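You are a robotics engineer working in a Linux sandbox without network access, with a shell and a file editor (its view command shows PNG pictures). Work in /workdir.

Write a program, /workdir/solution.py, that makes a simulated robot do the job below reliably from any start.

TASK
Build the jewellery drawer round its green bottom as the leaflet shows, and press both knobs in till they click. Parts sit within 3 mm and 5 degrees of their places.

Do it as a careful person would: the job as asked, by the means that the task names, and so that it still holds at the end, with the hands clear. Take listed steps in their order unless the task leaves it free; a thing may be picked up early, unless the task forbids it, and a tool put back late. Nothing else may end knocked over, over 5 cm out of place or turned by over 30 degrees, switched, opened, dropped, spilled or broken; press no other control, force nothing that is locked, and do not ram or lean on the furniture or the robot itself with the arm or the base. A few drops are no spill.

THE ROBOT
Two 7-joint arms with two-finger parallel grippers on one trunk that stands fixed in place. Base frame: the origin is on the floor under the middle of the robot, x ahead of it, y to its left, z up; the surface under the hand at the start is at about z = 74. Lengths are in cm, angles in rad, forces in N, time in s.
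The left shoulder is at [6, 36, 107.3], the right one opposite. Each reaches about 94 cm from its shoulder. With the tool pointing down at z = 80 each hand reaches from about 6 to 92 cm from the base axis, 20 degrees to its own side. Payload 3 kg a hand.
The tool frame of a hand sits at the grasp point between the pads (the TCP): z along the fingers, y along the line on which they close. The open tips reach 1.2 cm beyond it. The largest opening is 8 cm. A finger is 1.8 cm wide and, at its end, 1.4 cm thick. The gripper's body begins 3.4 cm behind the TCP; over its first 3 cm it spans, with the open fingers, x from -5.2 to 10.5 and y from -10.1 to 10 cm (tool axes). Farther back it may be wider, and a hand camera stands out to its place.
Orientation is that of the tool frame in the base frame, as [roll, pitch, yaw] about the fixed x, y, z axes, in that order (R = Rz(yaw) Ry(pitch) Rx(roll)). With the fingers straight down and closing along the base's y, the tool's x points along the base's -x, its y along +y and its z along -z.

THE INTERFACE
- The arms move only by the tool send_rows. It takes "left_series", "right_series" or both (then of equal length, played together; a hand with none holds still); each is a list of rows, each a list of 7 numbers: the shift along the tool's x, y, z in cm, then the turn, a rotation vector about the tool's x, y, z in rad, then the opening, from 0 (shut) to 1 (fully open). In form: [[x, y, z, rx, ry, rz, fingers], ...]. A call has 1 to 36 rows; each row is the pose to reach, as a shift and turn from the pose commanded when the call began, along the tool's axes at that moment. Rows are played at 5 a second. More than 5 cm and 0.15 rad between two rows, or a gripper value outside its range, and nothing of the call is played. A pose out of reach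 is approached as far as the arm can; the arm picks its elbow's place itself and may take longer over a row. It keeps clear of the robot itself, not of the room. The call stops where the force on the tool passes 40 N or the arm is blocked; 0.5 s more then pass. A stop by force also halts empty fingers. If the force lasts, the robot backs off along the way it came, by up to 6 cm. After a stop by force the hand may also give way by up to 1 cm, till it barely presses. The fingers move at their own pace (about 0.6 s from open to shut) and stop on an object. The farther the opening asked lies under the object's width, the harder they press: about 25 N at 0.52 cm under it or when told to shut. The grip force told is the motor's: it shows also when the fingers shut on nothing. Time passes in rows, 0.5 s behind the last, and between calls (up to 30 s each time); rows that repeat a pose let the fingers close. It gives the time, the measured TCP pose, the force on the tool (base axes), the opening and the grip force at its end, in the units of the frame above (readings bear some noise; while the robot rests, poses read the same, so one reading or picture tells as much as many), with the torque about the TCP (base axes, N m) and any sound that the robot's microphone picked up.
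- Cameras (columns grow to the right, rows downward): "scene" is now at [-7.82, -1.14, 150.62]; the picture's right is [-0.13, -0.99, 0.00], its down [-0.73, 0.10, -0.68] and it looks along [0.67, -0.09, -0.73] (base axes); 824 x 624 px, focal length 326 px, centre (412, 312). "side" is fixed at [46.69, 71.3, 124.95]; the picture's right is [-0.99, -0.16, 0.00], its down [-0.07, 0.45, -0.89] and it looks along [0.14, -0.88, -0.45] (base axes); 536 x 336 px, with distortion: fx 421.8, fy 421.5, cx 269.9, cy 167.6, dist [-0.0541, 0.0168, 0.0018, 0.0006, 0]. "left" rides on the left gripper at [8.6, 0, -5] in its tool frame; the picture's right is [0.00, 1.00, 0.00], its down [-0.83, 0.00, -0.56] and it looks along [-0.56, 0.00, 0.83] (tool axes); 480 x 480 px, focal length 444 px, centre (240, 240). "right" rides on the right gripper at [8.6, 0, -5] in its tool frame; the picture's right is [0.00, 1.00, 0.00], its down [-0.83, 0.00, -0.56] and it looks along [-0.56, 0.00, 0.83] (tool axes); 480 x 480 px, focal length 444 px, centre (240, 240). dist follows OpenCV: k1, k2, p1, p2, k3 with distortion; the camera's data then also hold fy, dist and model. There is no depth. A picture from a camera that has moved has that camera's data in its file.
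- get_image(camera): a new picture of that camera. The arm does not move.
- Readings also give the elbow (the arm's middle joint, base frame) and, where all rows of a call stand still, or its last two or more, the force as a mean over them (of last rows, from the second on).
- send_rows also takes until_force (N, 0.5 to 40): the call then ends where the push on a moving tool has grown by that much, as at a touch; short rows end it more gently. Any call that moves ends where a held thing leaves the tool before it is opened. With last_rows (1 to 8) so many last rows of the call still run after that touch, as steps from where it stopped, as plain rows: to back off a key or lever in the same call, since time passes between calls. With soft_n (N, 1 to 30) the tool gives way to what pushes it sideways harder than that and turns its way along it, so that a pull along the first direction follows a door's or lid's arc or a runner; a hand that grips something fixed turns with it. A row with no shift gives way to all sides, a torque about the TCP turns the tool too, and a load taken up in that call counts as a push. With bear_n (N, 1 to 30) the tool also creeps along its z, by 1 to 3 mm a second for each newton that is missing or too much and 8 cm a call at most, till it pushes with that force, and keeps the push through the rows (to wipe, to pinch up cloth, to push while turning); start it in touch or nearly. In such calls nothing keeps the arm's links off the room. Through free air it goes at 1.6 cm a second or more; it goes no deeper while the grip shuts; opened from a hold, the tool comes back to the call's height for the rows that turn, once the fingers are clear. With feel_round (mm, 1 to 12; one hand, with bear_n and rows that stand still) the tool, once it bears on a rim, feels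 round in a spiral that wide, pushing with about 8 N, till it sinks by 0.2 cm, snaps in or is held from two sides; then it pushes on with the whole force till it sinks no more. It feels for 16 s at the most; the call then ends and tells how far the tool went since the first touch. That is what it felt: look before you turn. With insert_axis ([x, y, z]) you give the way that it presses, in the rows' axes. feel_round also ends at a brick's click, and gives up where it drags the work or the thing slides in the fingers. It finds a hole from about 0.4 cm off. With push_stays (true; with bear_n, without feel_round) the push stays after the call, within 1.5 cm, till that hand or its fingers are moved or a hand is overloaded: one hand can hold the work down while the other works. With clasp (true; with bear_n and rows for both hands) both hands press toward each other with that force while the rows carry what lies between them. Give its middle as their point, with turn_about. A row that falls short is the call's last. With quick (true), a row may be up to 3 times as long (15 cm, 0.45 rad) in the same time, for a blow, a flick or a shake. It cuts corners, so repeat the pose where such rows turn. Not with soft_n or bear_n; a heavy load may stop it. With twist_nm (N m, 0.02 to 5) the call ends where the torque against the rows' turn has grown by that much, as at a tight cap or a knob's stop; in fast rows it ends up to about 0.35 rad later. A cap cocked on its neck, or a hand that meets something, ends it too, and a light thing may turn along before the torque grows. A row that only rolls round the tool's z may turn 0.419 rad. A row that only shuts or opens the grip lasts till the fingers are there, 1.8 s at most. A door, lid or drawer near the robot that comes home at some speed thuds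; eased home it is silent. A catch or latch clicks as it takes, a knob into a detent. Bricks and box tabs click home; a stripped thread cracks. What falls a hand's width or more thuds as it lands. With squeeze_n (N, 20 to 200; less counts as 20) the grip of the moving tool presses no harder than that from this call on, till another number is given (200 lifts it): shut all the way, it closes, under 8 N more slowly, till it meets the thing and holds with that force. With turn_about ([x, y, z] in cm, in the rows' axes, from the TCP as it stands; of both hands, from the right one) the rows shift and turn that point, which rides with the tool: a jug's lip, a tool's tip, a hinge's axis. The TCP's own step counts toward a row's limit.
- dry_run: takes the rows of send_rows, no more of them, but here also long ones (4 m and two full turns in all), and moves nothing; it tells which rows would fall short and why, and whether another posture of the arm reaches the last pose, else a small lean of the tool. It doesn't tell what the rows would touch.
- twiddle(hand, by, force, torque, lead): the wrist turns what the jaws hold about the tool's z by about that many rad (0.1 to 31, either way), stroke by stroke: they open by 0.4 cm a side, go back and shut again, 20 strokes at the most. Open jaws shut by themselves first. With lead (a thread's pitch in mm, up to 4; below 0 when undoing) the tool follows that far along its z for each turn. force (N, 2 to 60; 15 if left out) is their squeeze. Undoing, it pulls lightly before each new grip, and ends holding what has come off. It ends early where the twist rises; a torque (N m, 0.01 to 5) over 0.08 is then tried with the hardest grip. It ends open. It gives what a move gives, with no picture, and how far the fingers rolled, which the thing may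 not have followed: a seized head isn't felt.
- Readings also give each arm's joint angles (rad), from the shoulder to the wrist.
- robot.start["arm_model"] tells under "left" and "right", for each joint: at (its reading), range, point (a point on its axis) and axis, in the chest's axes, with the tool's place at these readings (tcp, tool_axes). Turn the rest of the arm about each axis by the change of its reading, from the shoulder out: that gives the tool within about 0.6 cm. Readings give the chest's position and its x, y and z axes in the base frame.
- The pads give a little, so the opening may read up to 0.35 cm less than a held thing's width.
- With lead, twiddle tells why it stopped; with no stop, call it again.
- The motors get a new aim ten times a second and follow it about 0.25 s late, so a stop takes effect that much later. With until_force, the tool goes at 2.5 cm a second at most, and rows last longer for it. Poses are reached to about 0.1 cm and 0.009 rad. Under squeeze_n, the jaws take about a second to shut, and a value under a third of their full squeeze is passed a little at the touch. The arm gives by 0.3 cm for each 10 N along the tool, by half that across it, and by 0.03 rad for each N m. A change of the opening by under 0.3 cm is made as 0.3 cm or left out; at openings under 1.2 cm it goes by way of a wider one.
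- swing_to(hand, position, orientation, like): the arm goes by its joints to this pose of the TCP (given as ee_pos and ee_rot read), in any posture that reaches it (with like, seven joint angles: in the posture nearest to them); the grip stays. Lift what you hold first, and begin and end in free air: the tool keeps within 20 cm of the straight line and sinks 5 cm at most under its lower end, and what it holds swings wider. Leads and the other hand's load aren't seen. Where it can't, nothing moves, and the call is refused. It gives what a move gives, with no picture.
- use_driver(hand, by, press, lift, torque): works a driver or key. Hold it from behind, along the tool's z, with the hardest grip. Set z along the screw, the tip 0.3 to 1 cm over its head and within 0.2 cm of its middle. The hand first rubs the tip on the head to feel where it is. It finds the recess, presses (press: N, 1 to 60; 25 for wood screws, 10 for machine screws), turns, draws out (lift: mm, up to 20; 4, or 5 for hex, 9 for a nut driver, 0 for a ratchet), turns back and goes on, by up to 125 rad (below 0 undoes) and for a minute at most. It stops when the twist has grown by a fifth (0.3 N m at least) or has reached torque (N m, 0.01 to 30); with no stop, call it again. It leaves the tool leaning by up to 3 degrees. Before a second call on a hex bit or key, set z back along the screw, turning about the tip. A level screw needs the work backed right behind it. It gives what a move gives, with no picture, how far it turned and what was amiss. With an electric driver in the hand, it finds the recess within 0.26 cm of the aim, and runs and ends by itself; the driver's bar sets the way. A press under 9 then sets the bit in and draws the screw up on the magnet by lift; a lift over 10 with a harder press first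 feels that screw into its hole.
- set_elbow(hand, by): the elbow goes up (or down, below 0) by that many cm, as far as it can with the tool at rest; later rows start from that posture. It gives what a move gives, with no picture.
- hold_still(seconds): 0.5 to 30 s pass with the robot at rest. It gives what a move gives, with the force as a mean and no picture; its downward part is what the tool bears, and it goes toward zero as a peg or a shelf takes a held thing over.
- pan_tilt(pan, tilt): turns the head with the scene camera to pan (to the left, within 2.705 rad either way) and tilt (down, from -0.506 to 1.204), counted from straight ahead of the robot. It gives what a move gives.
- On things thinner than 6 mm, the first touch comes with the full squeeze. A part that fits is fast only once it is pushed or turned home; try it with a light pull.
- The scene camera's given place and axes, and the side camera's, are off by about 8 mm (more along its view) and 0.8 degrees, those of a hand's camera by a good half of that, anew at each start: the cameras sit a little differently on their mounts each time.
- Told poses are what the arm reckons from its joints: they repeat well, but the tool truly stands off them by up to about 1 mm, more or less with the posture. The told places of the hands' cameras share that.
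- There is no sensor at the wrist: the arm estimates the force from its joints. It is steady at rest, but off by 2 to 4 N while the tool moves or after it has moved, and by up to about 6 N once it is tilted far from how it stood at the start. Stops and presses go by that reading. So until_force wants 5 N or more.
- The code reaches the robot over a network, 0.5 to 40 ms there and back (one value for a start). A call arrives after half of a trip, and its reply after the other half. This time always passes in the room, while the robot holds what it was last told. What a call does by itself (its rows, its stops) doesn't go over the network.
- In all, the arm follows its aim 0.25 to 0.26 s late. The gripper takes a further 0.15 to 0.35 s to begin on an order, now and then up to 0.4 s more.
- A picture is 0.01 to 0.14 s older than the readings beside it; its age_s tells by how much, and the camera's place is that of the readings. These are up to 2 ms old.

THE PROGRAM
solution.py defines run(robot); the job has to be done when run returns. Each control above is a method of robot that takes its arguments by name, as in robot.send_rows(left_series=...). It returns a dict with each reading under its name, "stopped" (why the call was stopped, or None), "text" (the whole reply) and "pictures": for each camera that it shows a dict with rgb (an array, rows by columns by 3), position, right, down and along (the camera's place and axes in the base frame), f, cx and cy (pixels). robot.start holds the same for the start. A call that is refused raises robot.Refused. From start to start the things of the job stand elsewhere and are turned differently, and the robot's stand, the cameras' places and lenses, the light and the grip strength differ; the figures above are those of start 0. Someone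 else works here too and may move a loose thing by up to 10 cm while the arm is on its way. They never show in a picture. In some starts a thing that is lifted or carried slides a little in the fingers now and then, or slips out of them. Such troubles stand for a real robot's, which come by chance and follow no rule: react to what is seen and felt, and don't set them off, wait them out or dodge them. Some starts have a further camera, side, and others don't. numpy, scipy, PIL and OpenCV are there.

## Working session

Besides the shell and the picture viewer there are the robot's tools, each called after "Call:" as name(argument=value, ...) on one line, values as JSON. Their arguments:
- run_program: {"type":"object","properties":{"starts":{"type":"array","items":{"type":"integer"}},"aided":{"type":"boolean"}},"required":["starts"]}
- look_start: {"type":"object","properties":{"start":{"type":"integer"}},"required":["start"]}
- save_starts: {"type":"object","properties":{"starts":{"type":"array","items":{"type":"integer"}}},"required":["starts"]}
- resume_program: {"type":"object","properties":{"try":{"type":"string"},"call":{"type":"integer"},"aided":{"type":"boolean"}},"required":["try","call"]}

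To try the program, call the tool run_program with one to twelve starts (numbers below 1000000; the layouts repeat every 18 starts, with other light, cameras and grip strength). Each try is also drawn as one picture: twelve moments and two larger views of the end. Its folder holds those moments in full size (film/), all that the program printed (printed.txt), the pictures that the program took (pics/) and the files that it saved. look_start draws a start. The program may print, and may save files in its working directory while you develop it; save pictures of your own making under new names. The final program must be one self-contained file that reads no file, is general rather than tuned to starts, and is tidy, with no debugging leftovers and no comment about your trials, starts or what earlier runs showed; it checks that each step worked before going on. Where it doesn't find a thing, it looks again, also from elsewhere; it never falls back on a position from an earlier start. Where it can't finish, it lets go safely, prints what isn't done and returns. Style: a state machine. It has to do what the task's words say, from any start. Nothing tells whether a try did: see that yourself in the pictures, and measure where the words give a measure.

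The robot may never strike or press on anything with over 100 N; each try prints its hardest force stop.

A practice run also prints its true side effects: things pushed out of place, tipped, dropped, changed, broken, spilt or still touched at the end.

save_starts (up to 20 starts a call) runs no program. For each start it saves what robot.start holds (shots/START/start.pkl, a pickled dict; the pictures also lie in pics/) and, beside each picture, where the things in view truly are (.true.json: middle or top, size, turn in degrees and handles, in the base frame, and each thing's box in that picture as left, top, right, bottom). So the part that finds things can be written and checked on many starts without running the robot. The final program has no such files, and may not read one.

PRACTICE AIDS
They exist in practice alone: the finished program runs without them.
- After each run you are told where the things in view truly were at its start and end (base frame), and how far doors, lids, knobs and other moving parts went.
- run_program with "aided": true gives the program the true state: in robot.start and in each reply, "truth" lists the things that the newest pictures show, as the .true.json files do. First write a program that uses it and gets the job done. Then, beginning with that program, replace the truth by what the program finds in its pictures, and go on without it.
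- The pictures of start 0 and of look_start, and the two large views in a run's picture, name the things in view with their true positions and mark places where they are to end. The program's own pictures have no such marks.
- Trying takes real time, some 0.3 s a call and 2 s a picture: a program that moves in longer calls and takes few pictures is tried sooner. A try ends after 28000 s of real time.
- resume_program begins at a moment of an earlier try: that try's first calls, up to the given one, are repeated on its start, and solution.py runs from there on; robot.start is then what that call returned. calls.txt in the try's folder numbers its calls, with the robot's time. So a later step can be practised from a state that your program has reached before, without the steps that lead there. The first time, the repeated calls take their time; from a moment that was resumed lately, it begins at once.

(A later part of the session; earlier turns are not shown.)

```bash
cd /workdir; python3 dev/score.py 027; python3 dev/stats.py 027; ls runs/027_start96 | head; head -c 3000 runs/027_start96/log.txt
```

```text
027_start82 15 parts seen, worst 0.16 ring roll tilt 2 yaw 0 snaps 2
    [382 t473] the roll has moved 0.40 cm in the fingers
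      FLAW front roll: off [-0.11 -0.05 -0.  ] turned -0.003 support 0.42 free 0.70 rise 0.34 proud None
    [430 t531] the front roll stands high
      FLAW front roll: off [-0.45 -0.03 -0.  ] turned -0.000 support 0.45 free 0.69 rise 0.34 proud 0.029998358847578288
    [486 t609] the cover has moved 0.34 cm in the fingers
    [759 t975] The drawer is built and both knobs have clicked.
    [759 t975] calls 759 cpu 64
027_start83 15 parts seen, worst 0.19 drawer end tilt 2 yaw 1 snaps 2
    [104 t168] the face has moved 1.20 cm in the fingers
    [179 t255] approach: the right side has slipped out of the fingers
    [197 t274] found the right side at [68.3 15.  76.8]
      FLAW left divider: off [-0.01  0.07 -0.  ] turned -0.001 support 0.69 free 0.81 rise -0.07 proud None
    [628 t801] the knob has moved 0.17 cm in the fingers
    [735 t949] the knob is caught 0.44 cm over its seat
    [767 t989] the pull has moved 0.30 cm in the fingers
    [838 t1096] The drawer is built and both knobs have clicked.
    [838 t1096] calls 838 cpu 71
027_start84 15 parts seen, worst 0.15 long divider tilt 2 yaw 1 snaps 2
      FLAW right divider: off [0.03 0.06 0.  ] turned -0.001 support 0.62 free 0.90 rise 0.12 proud None
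    [499 t619] pick: the pillow is not free for the fingers
    [518 t639] found the pillow at [ 46.  -16.3  75.8]
    [857 t1111] The drawer is built and both knobs have clicked.
    [857 t1111] calls 857 cpu 69
    FLIP x 3
027_start85 15 parts seen, worst 0.24 short divider tilt 2 yaw 0 snaps 2
    [89 t144] the face has moved 0.62 cm in the fingers
    [89 t144] the face is caught 0.03 cm over its seat
    [316 t401] the short divider has moved 0.36 cm in the fingers
    [351 t446] approach: the roll has slipped out of the fingers
    [370 t463] found the roll at [ 64.3 -34.5  75.3]
    [420 t529] pick: the roll is not in the fingers, which have shut to 0.0 cm
    [439 t547] found the roll at [ 67.7 -30.   75.4]
    [708 t895] set_down: the knob has slipped out of the fingers
    [727 t920] found the knob at [ 48.1 -24.7  74.7]
    [779 t991] the knob is caught 0.47 cm over its seat
    [881 t1126] The drawer is built and both knobs have clicked.
    [881 t1126] calls 881 cpu 72
027_start86 15 parts seen, worst 0.19 drawer end tilt 2 yaw 1 snaps 2
    [59 t110] slide_bottom: the bottom is not where it was
    [77 t126] found the bottom at [61.1  2.1 74.3]
    [290 t374] approach: the end has slipped out of the fingers
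    [308 t394] found the end at [41.3 -2.1 76.8]
      FLAW left divider: off [ 0.01 -0.   -0.  ] turned -0.001 support 0.63 free 0.85 rise -0.51 proud None
    [594 t729] the pillow has moved 0.41 cm in the fingers
    [602 t740] the pillow has moved 0.29 cm in the fingers
    [602 t740] the pillow is caught 0.97 cm over its seat
    [824 t1022] approach: the knob has slipped out of the fingers
    [843 t1039] found the knob at [ 62.3 -11.6  74.7]
    [1015 t1285] The drawer is built and both knobs have clicked.
    [1015 t1285] calls 1015 cpu 80
    FLIP x 2
027_start87 15 parts seen, worst 0.21 small cover tilt 2 yaw 0 snaps 2
      FLAW right divider: off [ 0.06 -0.04 -0.  ] turned -0.009 support 0.68 free 0.92 rise -0.02 proud None
      FLAW front roll: off [ 0.02 -0.02 -0.  ] turned -0.001 support 0.41 free 0.63 rise -0.19 proud None
    [784 t983] the knob is caught 0.38 cm over its seat
    [887 t1132] The drawer is built and both knobs have clicked.
    [887 t1132] calls 887 cpu 65
    FLIP x 4
027_start88 15 parts seen, worst 0.46 drawer end tilt 2 yaw 2 snaps 2
    [213 t288] the end has moved 0.83 cm in the fingers
    [226 t302] the end has moved 0.27 cm in the fingers
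    [226 t302] the end is caught 3.39 cm over its seat
    [240 t316] the end has moved 0.95 cm in the fingers
    [240 t316] the end is caught 3.35 cm over its seat
    [254 t329] the end has moved 0.60 cm in the fingers
    [254 t329] the end is caught 2.98 cm over its seat
    [264 t340] the end has moved 0.70 cm in the fingers
    [264 t340] the end is caught 3.00 cm over its seat
    [282 t357] the end has moved 1.25 cm in the fingers
    [282 t357] the end is caught 0.50 cm over its seat
    [285 t362] the end has moved 0.76 cm in the fingers
    [437 t550] pick: the roll is not where it was
    [455 t567] found the roll at [ 50.3 -32.   75.4]
    [842 t1067] the pull is caught 4.20 cm over its seat
    [848 t1072] the pull is caught 4.19 cm over its seat
    [858 t1081] the pull is caught 4.21 cm over its seat
    [864 t1086] the pull is caught 4.02 cm over its seat
    [872 t1093] the pull is caught 4.19 cm over its seat
    [901 t1136] The drawer is built and both knobs have clicked.
    [901 t1136] calls 901 cpu 74
027_start89 15 parts seen, worst 0.20 ring roll tilt 2 yaw 1 snaps 2
      FLAW right divider: off [-0.   -0.01 -0.  ] turned 0.002 support 0.56 free 0.80 rise -0.08 proud None
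    [779 t1002] The drawer is built and both knobs have clicked.
    [779 t1002] calls 779 cpu 60
027_start90 15 parts seen, worst 12.45 drawer pull tilt 0 yaw 34 snaps 1
    [425 t582] pick: the roll is not where it was
    [444 t602] found the roll at [ 81.2 -38.4  75.4]
    [692 t911] the knob is caught 0.60 cm over its seat
    [697 t916] the knob is caught 0.62 cm over its seat
    [702 t921] the knob is caught 0.60 cm over its seat
    [709 t928] the knob is caught 0.66 cm over its seat
    [717 t935] the knob is caught 0.62 cm over its seat
    [723 t941] the knob is caught 0.67 cm over its seat
    [724 t942] back_out: the knob does not go in
    [765 t993] the knob is caught 0.63 cm over its seat
    [771 t998] the knob is caught 0.64 cm over its seat
    [776 t1003] the knob is caught 0.63 cm over its seat
    [785 t1012] the knob is caught 0.61 cm over its seat
    [790 t1016] the knob is caught 0.64 cm over its seat
    [799 t1025] the knob is caught 0.68 cm over its seat
    [800 t1026] back_out: the knob does not go in
    [885 t1142] the knob is caught 0.66 cm over its seat
    [891 t1148] the knob is caught 0.64 cm over its seat
    [896 t1152] the knob is caught 0.65 cm over its seat
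    [904 t1160] the knob is caught 0.67 cm over its seat
    [913 t1168] the knob is caught 0.71 cm over its seat
    [922 t1177] the knob is caught 0.70 cm over its seat
    [923 t1178] back_out: the knob does not go in
    [966 t1232] the knob is caught 0.66 cm over its seat
    [971 t1237] the knob is caught 0.67 cm over its seat
    [980 t1245] the knob is caught 0.66 cm over its seat
    [985 t1250] the knob is caught 0.68 cm over its seat
    [990 t1255] the knob is caught 0.63 cm over its seat
    [995 t1259] the knob is caught 0.67 cm over its seat
    [996 t1260] back_out: the knob does not go in
    [1084 t1378] the knob is caught 0.65 cm over its seat
    [1089 t1382] the knob is caught 0.69 cm over its seat
    [1094 t1387] the knob is caught 0.65 cm over its seat
    [1099 t1392] the knob is caught 0.64 cm over its seat
    [1105 t1398] the knob is caught 0.63 cm over its seat
    [1110 t1402] the knob is caught 0.64 cm over its seat
    [1111 t1403] back_out: the knob does not go in
    [1152 t1456] the knob is caught 0.65 cm over its seat
    [1160 t1463] the knob is caught 0.69 cm over its seat
    [1165 t1468] the knob is caught 0.63 cm over its seat
    [1171 t1474] the knob is caught 0.67 cm over its seat
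    [1176 t1479] the knob is caught 0.61 cm over its seat
    [1181 t1484] the knob is caught 0.64 cm over its seat
    [1182 t1484] back_out: the knob does not go in
    [1295 t1631] the knob is caught 0.58 cm over its seat
    [1304 t1640] the knob is caught 0.67 cm over its seat
    [1313 t1648] the knob is caught 0.66 cm over its seat
    [1320 t1655] the knob is caught 0.60 cm over its seat
    [1327 t1661] the knob is caught 0.70 cm over its seat
    [1332 t1666] the knob is caught 0.65 cm over its seat
    [1333 t1667] back_out: the knob does not go in
    [1990 t2493] Not done: back knob, left pull, right pull
    [1990 t2493] calls 1990 cpu 110
    FLIP x 5
027_start92 15 parts seen, worst 0.23 small cover tilt 2 yaw 1 snaps 2
    [199 t277] the end has moved 0.16 cm in the fingers
    [206 t284] the end has moved 0.37 cm in the fingers
    [206 t284] the end is caught 3.69 cm over its seat
      FLAW end: off [-0.08  0.01 -0.  ] turned 0.000 support 0.65 free 0.77 rise 0.32 proud None
    [525 t680] pick: the cover is not in the fingers, which have shut to 0.0 cm
    [544 t698] found the cover at [ 67.3 -19.7  74.5]
    [798 t1045] The drawer is built and both knobs have clicked.
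    [798 t1045] calls 798 cpu 69
027_start96 15 parts seen, worst 35.80 small cover tilt 0 yaw 67 snaps 0
    [46 t60] survey: a leaflet is not in sight
    [92 t128] survey: a leaflet is not in sight
    [138 t193] survey: a leaflet is not in sight
    [184 t259] survey: a bottom is not in sight
    [230 t325] survey: a bottom is not in sight
    [276 t390] survey: a bottom is not in sight
    [322 t455] survey: a bottom is not in sight
    [368 t521] survey: a bottom is not in sight
    [414 t586] survey: a bottom is not in sight
    [460 t651] survey: a bottom is not in sight
    [506 t717] survey: a bottom is not in sight
    [511 t729] Not done: face, left side, right side, end, long divider, left divider, right divider, back roll, middle roll, front roll, pillow, front cover, back cover, fro
    [511 t729] calls 511 cpu 87
027_start98 15 parts seen, worst 0.22 ring roll tilt 2 yaw 0 snaps 2
    [83 t149] slide_bottom: the bottom is not where it was
    [101 t167] found the bottom at [72.4 -1.4 74.3]
    [357 t486] the long divider has moved 0.32 cm in the fingers
    [477 t634] the roll has moved 0.34 cm in the fingers
    [542 t716] approach: the roll has slipped out of the fingers
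    [560 t735] found the roll at [63.2 -7.5 77.4]
      FLAW front roll: off [ 0.07 -0.03 -0.  ] turned -0.000 support 0.41 free 0.62 rise 0.27 proud None
    [621 t816] the front roll stands high
      FLAW front roll: off [-0.1   0.01 -0.  ] turned -0.005 support 0.38 free 0.57 rise 0.73 proud 0.069994002755422
    [680 t902] the cover has moved 0.28 cm in the fingers
    [779 t1027] the knob is caught 0.42 cm over its seat
    [838 t1102] the knob has moved 0.17 cm in the fingers
    [869 t1139] the knob is caught 0.42 cm over its seat
    [973 t1280] The drawer is built and both knobs have clicked.
    [973 t1280] calls 973 cpu 81
drawer end0        10 mean [-0.07  0.12  0.  ] sd [0.1  0.06 0.  ] max 0.42 tilt 0
drawer face0       10 mean [-0.01  0.04  0.  ] sd [0.06 0.05 0.  ] max 0.12 tilt 0
drawer pull0       10 mean [-0.03 -0.03  0.  ] sd [0.04 0.05 0.  ] max 0.11 tilt 2
drawer pull1       10 mean [-0.03 -0.05  0.  ] sd [0.04 0.05 0.  ] max 0.15 tilt 2
drawer side0       10 mean [-0.06  0.11  0.  ] sd [0.07 0.05 0.  ] max 0.29 tilt 0
drawer side1       10 mean [0.04 0.04 0.  ] sd [0.09 0.04 0.  ] max 0.29 tilt 0
long divider0      10 mean [-0.06  0.1  -0.05] sd [0.07 0.05 0.  ] max 0.23 tilt 0
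ring roll0         10 mean [-0.07  0.08  0.05] sd [0.06 0.05 0.  ] max 0.17 tilt 0
ring roll1         10 mean [-0.08  0.09  0.05] sd [0.05 0.06 0.  ] max 0.22 tilt 0
ring roll2         10 mean [-0.06  0.06  0.05] sd [0.05 0.06 0.  ] max 0.17 tilt 0
short divider0     10 mean [-0.07  0.12 -0.05] sd [0.07 0.06 0.  ] max 0.26 tilt 0
short divider1     10 mean [-0.03  0.09 -0.05] sd [0.05 0.06 0.  ] max 0.17 tilt 0
small cover0       10 mean [-0.05  0.04  0.  ] sd [0.07 0.07 0.  ] max 0.20 tilt 0
small cover1       10 mean [-0.07  0.09  0.  ] sd [0.09 0.07 0.  ] max 0.23 tilt 0
watch pillow0      10 mean [ 0.03 -0.03 -0.  ] sd [0.05 0.05 0.  ] max 0.13 tilt 0
calls.txt
debug.pkl
film
film.png
log.txt
pics
printed.txt
solution.py
v0006.jpg
v0008.jpg
== survey #0 
  #1 t1 l n2  p[ 54.48  14.43 105.2 ] F[ 0.  0. -0.] gap8.00  
  #2 t4 l n10  p[ 52.01  50.   105.94] F[ 0.  1. -0.] gap4.99  
  #3 t4 r n2  p[ 58.61 -37.51 105.04] F[ 2.  1. -2.] gap8.00  
  #4 t6 r n5  p[ 51.99 -49.99 106.  ] F[ 0. -0.  0.] gap4.99  
  #5 t8 l n7  p[ 49.33  32.99 104.55] F[-1. -0. -1.] gap4.99  
  #7 t10 l n6  p[ 63.2   32.99 104.75] F[-0.  0.  0.] gap4.99  
  #9 t11 l n5  p[ 72.43  32.96 105.9 ] F[-2.  0.  1.] gap4.99  
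  #11 t13 l n8  p[ 68.96   9.95 105.9 ] F[-0.  0.  1.] gap4.99  
  #13 t15 l n5  p[ 61.64   9.98 105.38] F[-1. -0.  0.] gap4.99  
  #15 t17 l n6  p[ 49.3   10.02 104.55] F[-0. -1.  0.] gap4.99  
  #17 t20 l n13  p[ 55.41  10.05 106.26] F[-2. -0.  1.] gap4.99  
  #19 t23 l n12  p[ 73.6   13.74 106.8 ] F[-2. -0. -0.] gap4.99  
  #21 t27 l n18  p[ 59.99  23.26 106.05] F[ 0. -0. -0.] gap4.99  
  #23 t30 l n16  p[ 62.94  23.23 106.81] F[-2. -0.  2.] gap4.99  
  #25 t33 l n10  p[ 52.02  49.94 105.97] F[-0.  0. -0.] gap4.99  
  #26 t35 r n7  p[ 49.14 -33.16 104.61] F[-1. -1.  2.] gap4.99  
  #28 t37 r n6  p[ 63.09 -33.16 104.81] F[-1. -1. -1.] gap4.99  
  #30 t38 r n5  p[ 72.31 -33.18 105.86] F[-1. -1. -1.] gap4.99  
  #32 t40 r n8  p[ 68.81 -10.2  105.93] F[ 0. -1.  0.] gap4.99  
  #34 t42 r n5  p[ 61.44 -10.2  105.36] F[ 1. -0.  2.] gap4.99  
  #36 t44 r n6  p[ 49.14 -10.23 104.55] F[-2. -0.  1.] gap4.99  
  #38 t47 r n13  p[ 55.55 -10.29 106.24] F[-0. -1. -0.] gap4.99  
  #40 t50 r n12  p[ 73.78 -13.81 106.72] F[1. 1. 0.] gap4.99  
  #42 t54 r n18  p[ 59.92 -23.5  106.08] F[-1. -0. -0.] gap4.99  
  #44 t58 r n16  p[ 62.69 -23.28 106.79] F[-1. -0. -0.] gap4.99  
  #46 t60 r n10  p[ 51.98 -49.97 106.  ] F[1. 0. 0.] gap4.99  
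[46 t60] survey: a leaflet is not in sight
== survey #46 
  #47 t69 l n2  p[ 52.    49.95 105.96] F[-0. -0.  0.] gap4.99  
  #48 t70 l n2  p[ 52.01  49.95 105.96] F[-0. -0. -0.] gap4.99  
  #49 t71 r n2  p[ 52.   -49.97 106.  ] F[ 1. -0.  0.] gap4.99  
  #50 t72 r n2  p[ 52.   -49.97 106.  ] F[ 1. -0.  0.] gap4.99  
  #51 t74 l n8  p[ 46.11  38.26 104.52] F[-2. -1. -1.] gap4.99  
  #53 t76 l n6  p[ 60.21  37.35 104.73] F[0. 0. 2.] gap4.99  
  #55 t77 l n5  p[ 69.94  34.12 105.94] F[-3.  0. -0.] gap4.99  
  #57 t79 l n8  p[ 66.46  10.68 105.89] F[-2.  0.  0.] gap4.99  
  #59 t81 l n5  p[ 58.64  13.84 105.31] F[-0.  0.  0.] gap4.99  
  #61 t83 l n6  p[ 46.09  15.3  104.51] F[-1. -1.  1.] gap4.99  
  #63 t86 l n16  p[ 52.5   14.06 106.25] F[-2.  1. -2.] gap4.99  
  #65 t89 l n12  p[ 70.59  17.78 106.73] F[-0.  0.  1.] gap4.99  
  #67 t93 l n18  p[ 56.88  27.24 106.1 ] F[-2. -0. -0.] gap4.99  
  #69 t97 l n16  p[ 59.95  27.2  106.77] F[-1.  0.  1.] gap4.99  
  #71 t100 l n10  p[ 52.    50.01 105.94] F[-1. -0.  2.] gap4.99  
  #72 t102 r n8  p[ 45.99 -38.4  104.63] F[-2. -2. -0.] gap4.99  
  #74 t104 r n6  p[ 59.99 -37.46 104.8 ] F[-2. -1.  0.] gap4.99  
  #76 t105 r n5  p[ 69.75 -34.28 105.94] F[ 0. -0.  0.] gap4.99  
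  #78 t107 r n8  p[ 66.3  -10.85 105.86] F[ 1.  1. -2.] gap4.99  
  #
```

```bash
cd /workdir; cat dev/p5_job.py
```

```text
# ---------------------------------------------------------------------------------------- the job

class State(enum.Enum):
    """The states of the job; each names the method of Job that carries it out."""
    SURVEY = "survey"
    REVIEW = "review"
    SEARCH = "search"
    PLAN = "plan"
    SLIDE_BOTTOM = "slide_bottom"
    DRAW_OUT = "draw_out"
    PICK = "pick"
    HOLD_OUT = "hold_out"
    SET_DOWN = "set_down"
    APPROACH = "approach"
    ALIGN = "align"
    LOWER = "lower"
    SNAP_IN = "snap_in"
    BACK_OUT = "back_out"
    LET_GO = "let_go"
    PRESS_HOME = "press_home"
    CHECK = "check"
    PUT_BACK = "put_back"
    RELEASE = "release"
    FINISH = "finish"
    DONE = "done"


class Job:
    """The state machine. Each state returns the next one, or raises Trouble and leaves that to recover."""

    ROUNDS, TROUBLES = 24, 10  # what one step of the leaflet may take at the most
    NUDGES = ((0, 0), (0, 0), (0.08, 0), (-0.08, 0), (0, 0.08), (0, -0.08))

    def __init__(self, robot):
        self.arms = [Arm(robot, "left"), Arm(robot, "right")]
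        self.fixed, self.loose, self.built = [], [], {}
        self.missing, self.stuck, self.pending = [], [], []
        self.mat = self.site = self.move = self.doubtful = None
        self.approved, self.clicked, self.proud = set(), set(), {}
        self.rounds, self.troubles, self.overviews = collections.Counter(), collections.Counter(), 0

    def run(self, state=State.SURVEY):
        while state is not State.DONE:
            try:
                state = getattr(self, state.value)()
            except Exception as trouble:
                state = self.recover(state, trouble)
        undone = [step.name for step in STEPS if not self.done(step)]
        print("Not done: " + ", ".join(undone) if undone else "The drawer is built and both knobs have clicked.")

    @property
    def arm(self):
        """The working arm."""
        return self.arms[0]

    @property
    def holder(self):
        """The arm that holds something, if one does."""
        return next((arm for arm in self.arms if arm.load), None)

    @property
    def scene(self):
        things = [*self.fixed, *self.loose, *self.built.values()]
        hands = [arm.hand() for arm in self.arms[1:] if arm.load]
        return [thing for thing in things if thing not in self.missing] + hands

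    @property
    def step(self):
        """The first step of the leaflet whose part is not in the drawer."""
        return next((step for step in STEPS if step.name not in self.built), None)

    @property
    def task(self):
        return self.step.name if self.step else "last check"

    @property
    def bottom(self):
        return self.built["bottom"]

    @property
    def stand(self):
        return next(thing for thing in self.fixed if thing.kind == "stand")

    @property
    def unracked(self):
        """The loose things that do not stand in a rack."""
        racks = [thing for thing in self.fixed if thing.kind == "rack"]
        return [thing for thing in self.loose if room(thing.corners, racks) > -0.2 or not thing.upright]

    def done(self, step):
        return step.name in self.approved and (step.kind != "knob" or step.name in self.clicked)

    def others(self, thing):
        return [other for other in self.scene if other is not thing]

    # -- getting about

    def use(self, arm):
        """Makes an arm the working one, with the other out of the way unless it holds something out."""
        if arm is not self.arm:
            if not self.arm.load:
                self.travel(self.arm.rest)
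            self.arms.reverse()
        return arm

    def partner(self, arm):
        return self.arms[arm is self.arm]

    def travel(self, goal, opening=8.0):
        """Takes the working hand up, across and down to a pose; empty fingers are set once they are clear."""
        arm = self.arm
        opening = arm.opening if arm.load else opening
        route = plan_route(arm, goal, arm.gap if arm.load else opening, self.others(arm.load and arm.load.thing))
        if apart(arm.aim, route[0])[0] > 0.1:
            arm.go(route[0], stride=1.5, dwell=0)
        arm.opening = opening
        low = apart(route[-2], goal)[0] > 0.1
        arm.go(*route[1:-1], stride=3.0 if arm.load else 4.0, dwell=0 if low else 2)
        if low:
            arm.go(goal, stride=1.2, dwell=2)

    def untwist(self):
        """Sets an arm right whose elbow has wandered far to one side."""
        for arm in list(self.arms):
            if abs(arm.joints[2]) > 1.0 and not arm.load:
                self.travel(self.use(arm).rest)
                arm.untwist()

    def views_of(self, target, distance, count):
        """Pictures of a point from some sides, by the working arm if it gets there; none if it is out of reach."""
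        self.untwist()
        options = []
        for arm in self.arms:
            if not options or len(options[0][1]) < count:
                poses = vantages(arm, self.partner(arm), target, distance, self.scene)
                options.append((arm, list(itertools.islice(poses, count))))
        arm, poses = max(options, key=lambda option: len(option[1]))
        views = []
        for pose in poses:
            self.use(arm)
            self.travel(pose)
            views.append(arm.look())
        return views

    def close_views(self, thing, count):
        return self.views_of(thing.middle, 20 + 0.55 * thing.shape.size.max(), count)

    def overview(self):
        """Pictures of the whole table by both hands, from above all that stands on it; each time from other places."""
        dx, dy, twist = ((0, 0, 0), (-3, 4, 0.3), (-2, -3, -0.3))[self.overviews % 3]
        self.overviews += 1
        views = []
        for arm in self.arms:
            arm.move(shift(z=max(105 - arm.pose[2, 3], 0)) @ arm.aim)
            arm.opening = 5.0
            arm.go(arm.rest)
        for arm in self.arms:
            for x, y, distance, yaw, slant in (
                    (45, 33, 39.5, 0, 0), (62, 33, 39.5, 0, 0.1), (82, 33, 42, 0, 0.42), (80, 10, 42.5, 0, 0.46),
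                    (62, 10, 40, 0, 0.15), (45, 10, 39.5, 0, 0), (56, 8, 41, -1.3, 0.2), (64, 5, 44, -2.4, 0.5),
                    (72, 15, 44, -0.6, 0.55), (66, 28, 42, 1.0, 0.3)):
                target = (x + dx, (y + dy) * arm.side, TABLE)
                arm.move(arm.aiming(target, distance, (yaw + twist * (not yaw)) * arm.side, slant), dwell=2)
                views.append(arm.look())
            arm.go(arm.rest)
        return views

    # -- states: finding things

    def survey(self):
        """Calibrates the hand cameras and finds the whole kit."""
        views = self.overview()
        for arm in self.arms:
            own = [view for view in views if view.arm is arm]
            arm.mount = mean_pose([inverse(view.tool) @ view.told for view in own])
            calibrate(arm, own)
        self.take_stock(Finder(views))
        return State.PLAN

    def take_stock(self, finder):
        found, racks = [], []
        for kinds, count, stance in KIT:
            left = list(kinds)
            for _ in range(count):
                thing, merit = finder.find(left, stance, found + racks)
                if merit < 0.2 / self.overviews:
                    raise Trouble(f"a {left[0]} is not in sight")
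                found.append(thing)
                if len(left) > 1:
                    left.remove(thing.kind)
            for members, height in RACKS:
                if kinds[0] == members[-1]:
                    racks.append(rack_under([thing for thing in found if thing.kind in members], height))
        for thing in found:
            thing.home = thing.pose
        self.mat = finder.area
        self.fixed = racks + [thing for thing in found if thing.kind in ("leaflet", "stand")]
        self.loose = [thing for thing in found if thing.kind in HOLDS]
        self.built = {"bottom": next(thing for thing in found if thing.kind == "bottom")}
        self.bottom.pose = self.bottom.pose @ spin(Z, np.pi * (self.bottom.pose[0, 1] < 0))

    def review(self):
        """Looks over the whole table for things that are no longer where they were."""
        views = self.overview()
        for thing in self.loose:
            if thing not in self.missing and refit(replace(thing), views, self.others(thing), 0.1).support < 0.35:
                self.missing.append(thing)
        return State.PLAN

    def search(self):
        """Looks for a missing thing round its last place and then all over the table, and goes close to make sure."""
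        thing, scene = self.missing[0], self.scene
        last = settled(thing.shape, thing.pose, scene)
        area = region([*self.mat.corners[:, :2], *(thing.middle[:2] + ring(11))])
        for wide in (False, True):
            views = self.overview() if wide else self.views_of([*thing.middle[:2], TABLE], 36, 3)
            places = []
            for pose in Finder(views, area, scene).sightings(thing.kind) + [last]:
                place = carry(pose, thing.shape.middle)
                near = any(norm((place - arm.shoulder)[:2]) < 92 for arm in self.arms)
                if near and len(places) < 3 and all(norm(place - earlier) > 5 for earlier in places):
                    places.append(place)
                    finder = Finder(self.close_views(replace(thing, pose=pose), 3), area, scene)
                    poses, berths = ([pose for pose in group if norm(carry(pose, thing.shape.middle) - place) < 5]
                                     for group in ([last] + finder.sightings(thing.kind), self.berths(thing)))
                    match, support = finder.match(thing.kind, poses[:10], berths)
                    if support > 0.5 - 0.02 * self.troubles[self.task]:
                        return self.found_again(thing, match)
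        raise Trouble(f"the {thing.kind} is not in sight")

    def berths(self, thing):
        """The places that are made for a thing: in its rack, in the stand and in the drawer."""
        poses = [thing.home]
        if thing.kind == "knob":
            poses += [self.stand.pose @ hole for hole in HOLES]
        if self.step and self.step.kind == thing.kind:
            poses.append(guided_pose(self.step, self.built))
        return poses

    def found_again(self, thing, match):
        """Takes note of where a thing is; one that has come to rest in its seat counts as built in."""
        print(f"found the {thing.kind} at {match.middle.round(1)}")
        self.missing.remove(thing)
        if norm(match.middle - thing.middle) > 1:
            thing.failures.clear()
            self.stuck.clear()
        if thing is not self.bottom:
            thing.pose, thing.steady = match.pose, match.steady
            step = self.step
            if (step and step.kind == thing.kind and thing.upright and misfit(step, thing, self.built) < 0.9
                    and abs(thing.pose[2, 3] - TABLE - step.place[2]) < 0.3):
                self.build_in(step, thing)
                return State.CHECK
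            return State.PLAN
        ahead = thing.pose[:3, 1] if len(self.built) > 1 else X
        motion = match.pose @ spin(Z, np.pi * (match.pose[:3, 1] @ ahead < 0)) @ inverse(thing.pose)
        for part in self.built.values():
            part.pose = motion @ part.pose
        self.site = None
        self.approved.clear()
        self.pending = [State.CHECK, State.REVIEW]
        return State.PLAN

    def build_in(self, step, thing):
        self.loose.remove(thing)
        self.built[step.name] = thing
        thing.pose, thing.steady = shift(z=TABLE + step.place[2] - thing.pose[2, 3]) @ level(thing.pose), True

    def track(self, thing, views, reach):
        """Measures a resting thing anew, and makes sure that it is there; in doubt it has hardly moved."""
        fits = {way: refit(replace(thing), views, self.others(thing), way) for way in {0.08, reach}}
        fit = fits[max(fits, key=lambda way: fits[way].support + 0.3 * fits[way].weakest + 0.02 * (way < reach))]
        lenience = 0.85 ** len(thing.failures)
        if fit.support < 0.42 * lenience or (thing.steady and fit.weakest < 0.25 * lenience):
            raise Lost(thing, "is not where it was")
        thing.pose = fit.things[0].pose

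    # -- states: deciding what comes next

    def plan(self):
        """Chooses between searching, clearing the site, sliding the bottom and the leaflet's next step."""
        step = self.step
        self.rounds[self.task] += 1
        if self.rounds[self.task] > self.ROUNDS or self.troubles[self.task] > self.TROUBLES:
            return State.FINISH
        if self.holder:
            self.use(self.partner(self.holder))
            if not self.begin(self.moves_from_hand(step)):
                raise Trouble("the other hand cannot take the part over")
            return State.PICK
        self.untwist()
        if self.missing:
            return State.SEARCH
        if self.pending:
            return self.pending.pop()
        if step is None:
            return State.FINISH
        free = self.unracked
        if len(self.built) == 1 and "bottom" not in self.approved:
            return self.clear_site(free)
        self.site = self.bottom.pose
        obstacles = in_the_way(free, self.site, self.site)
        if len(self.built) == 1:
            obstacles += [thing for thing in free if hemmed_in(thing, self.site, self.fixed, self.arms)]
        things = sorted((thing for thing in self.loose if thing.kind == step.kind), key=lambda thing: (
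            len(thing.failures) // 3, thing not in obstacles, not thing.upright, norm(thing.middle - self.site[:3, 3])))
        moves = itertools.chain(
            *[self.moves_aside(thing, self.arms) for thing in obstacles if thing not in things],
            *[self.moves_onward(thing, step, self.arms) for thing in things],
            *[self.moves_to_hand(thing) for thing in things],
            *[self.moves_aside(thing, self.arms, error) for error in (0.7, 0.1) for thing in things])
        return State.PICK if self.begin(moves) else State.DRAW_OUT

    def clear_site(self, free):
        """Chooses the site and takes away what is in the way; if that cannot be done, it chooses another."""
        if self.site is None:
            movable = [thing for thing in free if thing not in self.stuck]
            self.site = plan_site(self.bottom, movable, self.fixed + self.stuck, self.arms)
        obstacles = in_the_way(free, self.bottom.pose, self.site)
        if not obstacles:
            return State.SLIDE_BOTTOM
        if self.begin(itertools.chain(*[self.moves_aside(thing, self.arms) for thing in obstacles])):
            return State.PICK
        self.site, self.stuck = None, self.stuck + obstacles
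        raise Trouble("the site cannot be cleared")

    def begin(self, moves):
        """Takes the first of the moves that its arm can make; tells whether there is one."""
        for move in itertools.islice(untried_first(moves), 60):
            pick, place = move.grip.on(move.thing), move.seat.locate() @ move.grip.tool
< truncated lines 333-487 >
...        arm.grip(grip.opening)
            raise Lost(thing, f"is not in the fingers, which have shut to {gap:.1f} cm")
        giver, origin = self.arms[1], thing.pose
        if giver.load:
            origin = None
            giver.grip(8)
            giver.go(giver.aim @ shift(z=-8), giver.rest)
        arm.load = Load(thing, grip, origin, arm.look(), self.scene)
        arm.go(shift(z=1.2) @ arm.aim, stride=0.3, dwell=0)
        return State.HOLD_OUT if seat.offer else State.APPROACH if seat.anchors else State.SET_DOWN

    def hold_out(self):
        """Holds a board upright in the air."""
        arm, load = self.arm, self.arm.load
        self.travel(self.move.seat.locate() @ inverse(load.pose))
        if load.watch(arm.look(), self.scene):
            self.travel(self.move.seat.locate() @ inverse(load.pose))
        load.thing.pose, load.thing.steady = arm.pose @ load.pose, False
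        return State.PLAN

    def set_down(self):
        """Lowers the held thing onto a free spot till it touches; a board that has swung is pressed level."""
        arm, load, seat = self.arm, self.arm.load, self.move.seat
        load.watch(arm.look(), self.scene)
        tool, corners = seat.locate() @ inverse(load.first), load.thing.shape.corners
        sag = carry(tool @ load.first, corners)[:, 2].min() - carry(tool @ load.pose, corners)[:, 2].min()
        self.travel(shift(z=seat.entry + max(sag, 0)) @ tool)
        if arm.feel(shift(z=-0.4) @ tool, force=6) and load.size > 10 and arm.pose[2, 3] > tool[2, 3] + 0.2:
            arm.feel(shift(z=-0.3) @ tool, force=14)
        if arm.pose[2, 3] > tool[2, 3] + 0.9:
            raise Trouble(f"something is in the way of the {load.thing.kind}")
        return State.LET_GO

    # -- states: fitting a part

    def seat_tool(self, height):
        """The tool's pose with the held thing at a height over its seat, on its way in."""
        step, load, place = self.move.seat.step, self.arm.load, self.move.seat.locate()
        nudge = np.array(self.NUDGES[self.move.attempt])
        aside = nudge + read_off(step.dodge, height) if step else 1.8 * nudge
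        ahead, down = read_off(step.dip, height) if step else (0, 0)
        far = unit((place @ self.move.grip.tool)[:3, 0] * [-1, -1, 0])
        offset = height * Z + self.bottom.pose[:3, :2] @ aside + ahead * far
        return nudged(place, np.r_[offset, 2 * down / load.size * np.cross(Z, far)], place[:3, 3]) @ inverse(load.pose)

    def height(self):
        """How far the held thing is over its seat."""
        return (self.arm.pose @ self.arm.load.pose - self.move.seat.locate())[2, 3]

    def sight_in(self):
        """Measures the held thing, and the seat's anchors in a new picture and the first."""
        load, anchors = self.arm.load, self.move.seat.anchors
        views = self.move.views = self.move.views[:1] + [self.arm.look()]
        load.watch(views[-1], self.scene)
        for view in views:
            view.load = Thing(load.thing.kind, view.tool @ load.pose)
        fit = Fit(anchors, views, resting(0.12, 0.004, 0.07), self.others(load.thing)).ground()
        if fit.support < 0.3:
            fit.undo()
            if fit.count > 40:
                raise Trouble(f"the place for the {load.thing.kind} is not where it was")

    def approach(self):
        """Carries the part over its seat and looks at both."""
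        self.travel(self.seat_tool(self.move.seat.entry + 5))
        self.move.views = []
        self.sight_in()
        return State.ALIGN

    def align(self):
        """Looks again from close by and brings the part exactly over its seat."""
        arm, seat = self.arm, self.move.seat
        arm.go(self.seat_tool(seat.entry + 0.9), stride=0.8, dwell=2)
        self.sight_in()
        if hand_room(self.seat_tool(seat.release), arm.gap, self.others(self.move.thing)) < -0.5:
            raise Trouble(f"the {self.move.thing.kind} sits too far askew in the fingers")
        arm.settle(self.seat_tool(seat.entry + 0.4), carry(arm.load.pose, self.move.thing.shape.bounds.corners))
        return State.LOWER

    def lower(self):
        """Lowers the part by feel, watching that it does not swing in the fingers."""
        arm, move, seat = self.arm, self.move, self.move.seat
        arm.clicks, last, swung = 0, seat.release or -0.4, False
        heights = np.linspace(seat.entry + 0.4, last, 2 + int((seat.entry - last) / 0.9))
        for upper, height in zip(heights, heights[1:]):
            arm.trim()
            touched = arm.feel(*map(self.seat_tool, np.linspace(upper, height, 2 + int((upper - height) / 0.18))[1:]))
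            if arm.load.size > 10 or (seat.step and (touched or height == last)):
                swung = arm.load.watch(arm.look(), self.scene, drops=()) and self.askew() > 0.2
            if touched or swung:
                break
        if swung:
            return State.BACK_OUT
        if not seat.step:
            return State.LET_GO if self.height() < seat.release + 0.22 else State.BACK_OUT
        if move.thing.kind == "knob":
            return State.SNAP_IN if self.height() < 0.36 + 0.04 * move.attempt else State.BACK_OUT
        if not seat.release:
            self.push_down(seat.step)
        return State.LET_GO if self.height() < seat.release + 0.45 else State.BACK_OUT

    def askew(self):
        """How far the held thing's ends or edges lie off their places, apart from its height."""
        corners = carry(self.arm.load.pose, self.move.thing.shape.bounds.corners)
        return norm(carry(self.arm.pose, corners) - carry(self.seat_tool(self.height()), corners)).max()

    def push_down(self, step):
        """Seats a board that stands a little high: off the bottom's rim if it may rest on that, else by a push."""
        arm, outward = self.arm, self.bottom.pose[:3, :2] @ step.outward
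        if 0.1 < self.height() < 1.7:
            arm.feel(self.seat_tool(-0.9), force=14, stride=0.1)
        if 0.3 < self.height() < 0.8 and outward.any():
            arm.move(pose_of(0.3 * outward) @ arm.aim, stride=0.1)
            arm.feel(pose_of(0.3 * outward) @ self.seat_tool(-0.6), force=10, stride=0.1)
            arm.feel(self.seat_tool(self.height()), force=8, stride=0.1)

    def snap_in(self):
        """Presses the held knob in till it clicks."""
        arm = self.arm
        for force in (20, 30):
            if not arm.clicks:
                arm.press(force)
        if arm.clicks:
            self.clicked.add(self.move.seat.step.name)
        return State.LET_GO if arm.clicks or self.height() < 0.3 else State.BACK_OUT

    def back_out(self):
        """Lifts a part that is caught on its way in, for another try."""
        arm, move = self.arm, self.move
        print(f"the {move.thing.kind} is caught {self.height():.2f} cm over its seat")
        arm.go(shift(z=move.seat.entry + 0.7 - self.height()) @ arm.aim, stride=0.4, dwell=0)
        if move.attempt + 1 == len(self.NUDGES):
            raise Trouble(f"the {move.thing.kind} does not go in")
        move.attempt += 1
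        return State.ALIGN

    def let_go(self):
        """Opens the fingers and lifts the hand clear."""
        arm, thing, seat = self.arm, self.move.thing, self.move.seat
        thing.pose, thing.steady = seat.locate() @ seat.rests, True
        if seat.step:
            self.build_in(seat.step, thing)
        arm.grip(arm.gap + (0.55 if seat.anchors else 1.0))
        arm.go(shift(z=max(2.5, TABLE + 6.6 - arm.aim[2, 3])) @ arm.aim, stride=0.6, dwell=0)
        if not seat.step:
            if not seat.anchors and thing not in self.missing:
                thing.stopovers.append(thing.middle[:2])
                self.track(thing, self.close_views(thing, 2), 0.3)
            return State.PLAN
        self.doubtful = seat.step
        return State.PRESS_HOME if thing.kind == "pull" or (thing.kind == "knob" and not arm.clicks) else State.CHECK

    def press_home(self):
        """Presses a part down with the shut fingertips, and feels how high it stands."""
        step = self.doubtful
        part, pose = self.built[step.name], guided_pose(step, self.built)
        size, force = part.shape.size, {"pull": 20, "knob": 30, "roll": 7, "pillow": 7}.get(step.kind, 14)
        along = np.eye(3)[size[:2].argmax()] * size[:2].max()
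        self.proud[step.name] = 0.0
        for share in (-0.3, 0.3) if norm(along) > 6 else (0,):
            top = share * along + part.shape.high[2] * Z
            points = carry(pose, [top + [u, v, 0] for u, v in ((0, 0), (0, 0.4), (0, -0.4), (0.4, 0), (-0.4, 0))])
            touch = plan_touch(points, 0.0, np.zeros(3), yaw_of(pose), self.arms, self.others(part))
            if touch:
                arm, tool = touch
                self.use(arm).grip(0, squeeze_n=20)
                self.travel(shift(z=max(step.entry, 2) + 0.6) @ tool, 0.0)
                arm.clicks = 0
                arm.feel(shift(z=-0.6) @ tool, force=6)
                if force > 7:
                    arm.press(force)
                self.proud[step.name] = max(self.proud[step.name], arm.pose[2, 3] - tool[2, 3])
                if arm.clicks:
                    self.clicked.add(step.name)
                arm.go(shift(z=2) @ arm.aim, stride=0.5, dwell=0)
        return State.CHECK

    # -- states: checking

    def check(self):
        """Looks at the drawer; presses down a part that stands high, and takes out one that is not in its place."""
        views = self.views_of(self.bottom.middle + 2 * Z, 27, 2)
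        for reach in (0.2, 1.0):
            whole = Fit(list(self.built.values()), views, resting(reach, 0.06 * reach, 0.08), self.scene)
            if whole.support > 0.35:
                break
            whole.undo()
        else:
            raise Lost(self.bottom, "is not where it was")
        if "end" not in self.built:
            Fit([self.bottom], views, resting(0.12, 0.008, 1e-4), self.scene)
        flaws = [(step, self.flaw(step, views)) for step in STEPS if step.name in self.built]
        whole.ground()
        for step, flaw in reversed(flaws):
            if not flaw:
                self.approved.add(step.name)
                continue
            print(f"the {step.name} {flaw}")
            self.approved.discard(step.name)
            if flaw == "stands high" and step.name not in self.proud:
                self.doubtful = step
                return State.PRESS_HOME
            if not any(mate[0] == step.name for later in STEPS if later.name in self.built for mate in later.mates):
                self.take_out(step)
        return State.PLAN

    def flaw(self, step, views):
        """Measures a built-in part, and tells what is wrong with it, if anything."""
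        part, scene = self.built[step.name], self.others(self.built[step.name])
        size = part.shape.size.max()
        if step.kind.endswith("divider") and "front cover" in self.built:
            return None
        if step.name in self.approved and "end" in self.built:
            glance = Fit([replace(part)], views, resting(0.04, 0.05 / size, 0.03), scene)
            if glance.support > 0.25 or glance.count < 60:
                return None
        seated = Fit([part], views, resting(0.12, 0.15 / size, 1e-4), scene)
        probe = replace(part, steady=False)
        free = refit(probe, views, scene, 0.25)
        rise = (probe.corners - part.corners)[:, 2].max()
        off = inverse(guided_pose(step, self.built)) @ drawer_frame(step.name, part, self.bottom.pose) @ PLACES[step.name]  # DEV
        LOG.write(f"  FLAW {step.name}: off {off[:3, 3].round(2)} turned {yaw_of(off):.3f} support {seated.support:.2f} free {free.support:.2f} rise {rise:.2f} proud {self.proud.get(step.name)}\n")  # DEV
        if step.name in self.clicked:
            return None
        if step.kind == "knob" and step.name not in self.proud:
            return "stands high"
        if free.support > seated.support + 0.12 and rise > 0.25 and self.proud.get(step.name, 1) > 0.3:
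            return "stands high"
        if seated.support < 0.25:
            return "is not in its place"
        if misfit(step, part, self.built) > 1:
            return "sits askew"
        return None

    def take_out(self, step):
        """Counts a part as loose again; it is looked for and then fitted anew."""
        part = self.built.pop(step.name)
        self.loose.append(part)
        self.missing.append(part)
        self.proud.pop(step.name, None)
        self.troubles[step.name] += 1

    # -- states: trouble and the end

    def recover(self, state, trouble):
        """Tells the state that follows a trouble."""
        print(f"{state.value}: {trouble}")
        self.troubles[self.task] += 1
        count = self.troubles[self.task]
        if isinstance(trouble, Lost) and trouble.thing not in self.missing:
            self.missing.append(trouble.thing)
        if state in (State.PICK, State.HOLD_OUT, State.APPROACH, State.ALIGN, State.LOWER, State.BACK_OUT):
            self.move.thing.failures.append((self.move.arm, self.move.grip))
        self.pending = [State.CHECK] + [State.REVIEW] * (count % 2 == 0) if self.built else []
        if state in (State.FINISH, State.RELEASE) and count > self.TROUBLES:
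            return State.DONE
        if self.holder:
            return State.RELEASE if state is State.PUT_BACK or count > self.TROUBLES else State.PUT_BACK
        if count > self.TROUBLES:
            return State.FINISH
        return State.PLAN if self.built else State.SURVEY

    def put_back(self):
        """Chooses where the held thing is set down after a trouble: where it came from, or on a free spot."""
        arm = self.use(self.holder)
        load, origin = arm.load, arm.load.origin
        arm.load.origin, load.thing.pose = None, arm.pose @ load.pose
        if origin is not None:
            self.move = Move(load.thing, arm, load.grip, Seat(lambda: origin))
        else:
            self.move = next(self.moves_aside(load.thing, [arm], grips=[replace(load.grip, skew=None)]), None)
        return State.SET_DOWN if self.move else State.RELEASE

    def release(self):
        """Lets the held thing straight down till it touches, and opens the fingers."""
        arm = self.use(self.holder)
        load = arm.load
        arm.feel(shift(z=TABLE - arm.aim[2, 3]) @ arm.aim, force=6, stride=0.4)
        load.thing.pose = arm.pose @ load.pose
        arm.grip(arm.gap + 1.5)
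        arm.move(shift(z=7) @ arm.aim, stride=0.6)
        raise Lost(load.thing, "has been let go")

    def finish(self):
        """Takes both hands clear."""
        if self.holder:
            return State.PUT_BACK
        for arm in self.arms:
            arm.move(shift(z=max(TABLE + 14 - arm.aim[2, 3], 0)) @ arm.aim, stride=1.5)
        for arm in list(self.arms):
            self.travel(self.use(arm).rest)
        return State.DONE


def run(robot):
    Job(robot).run()
```

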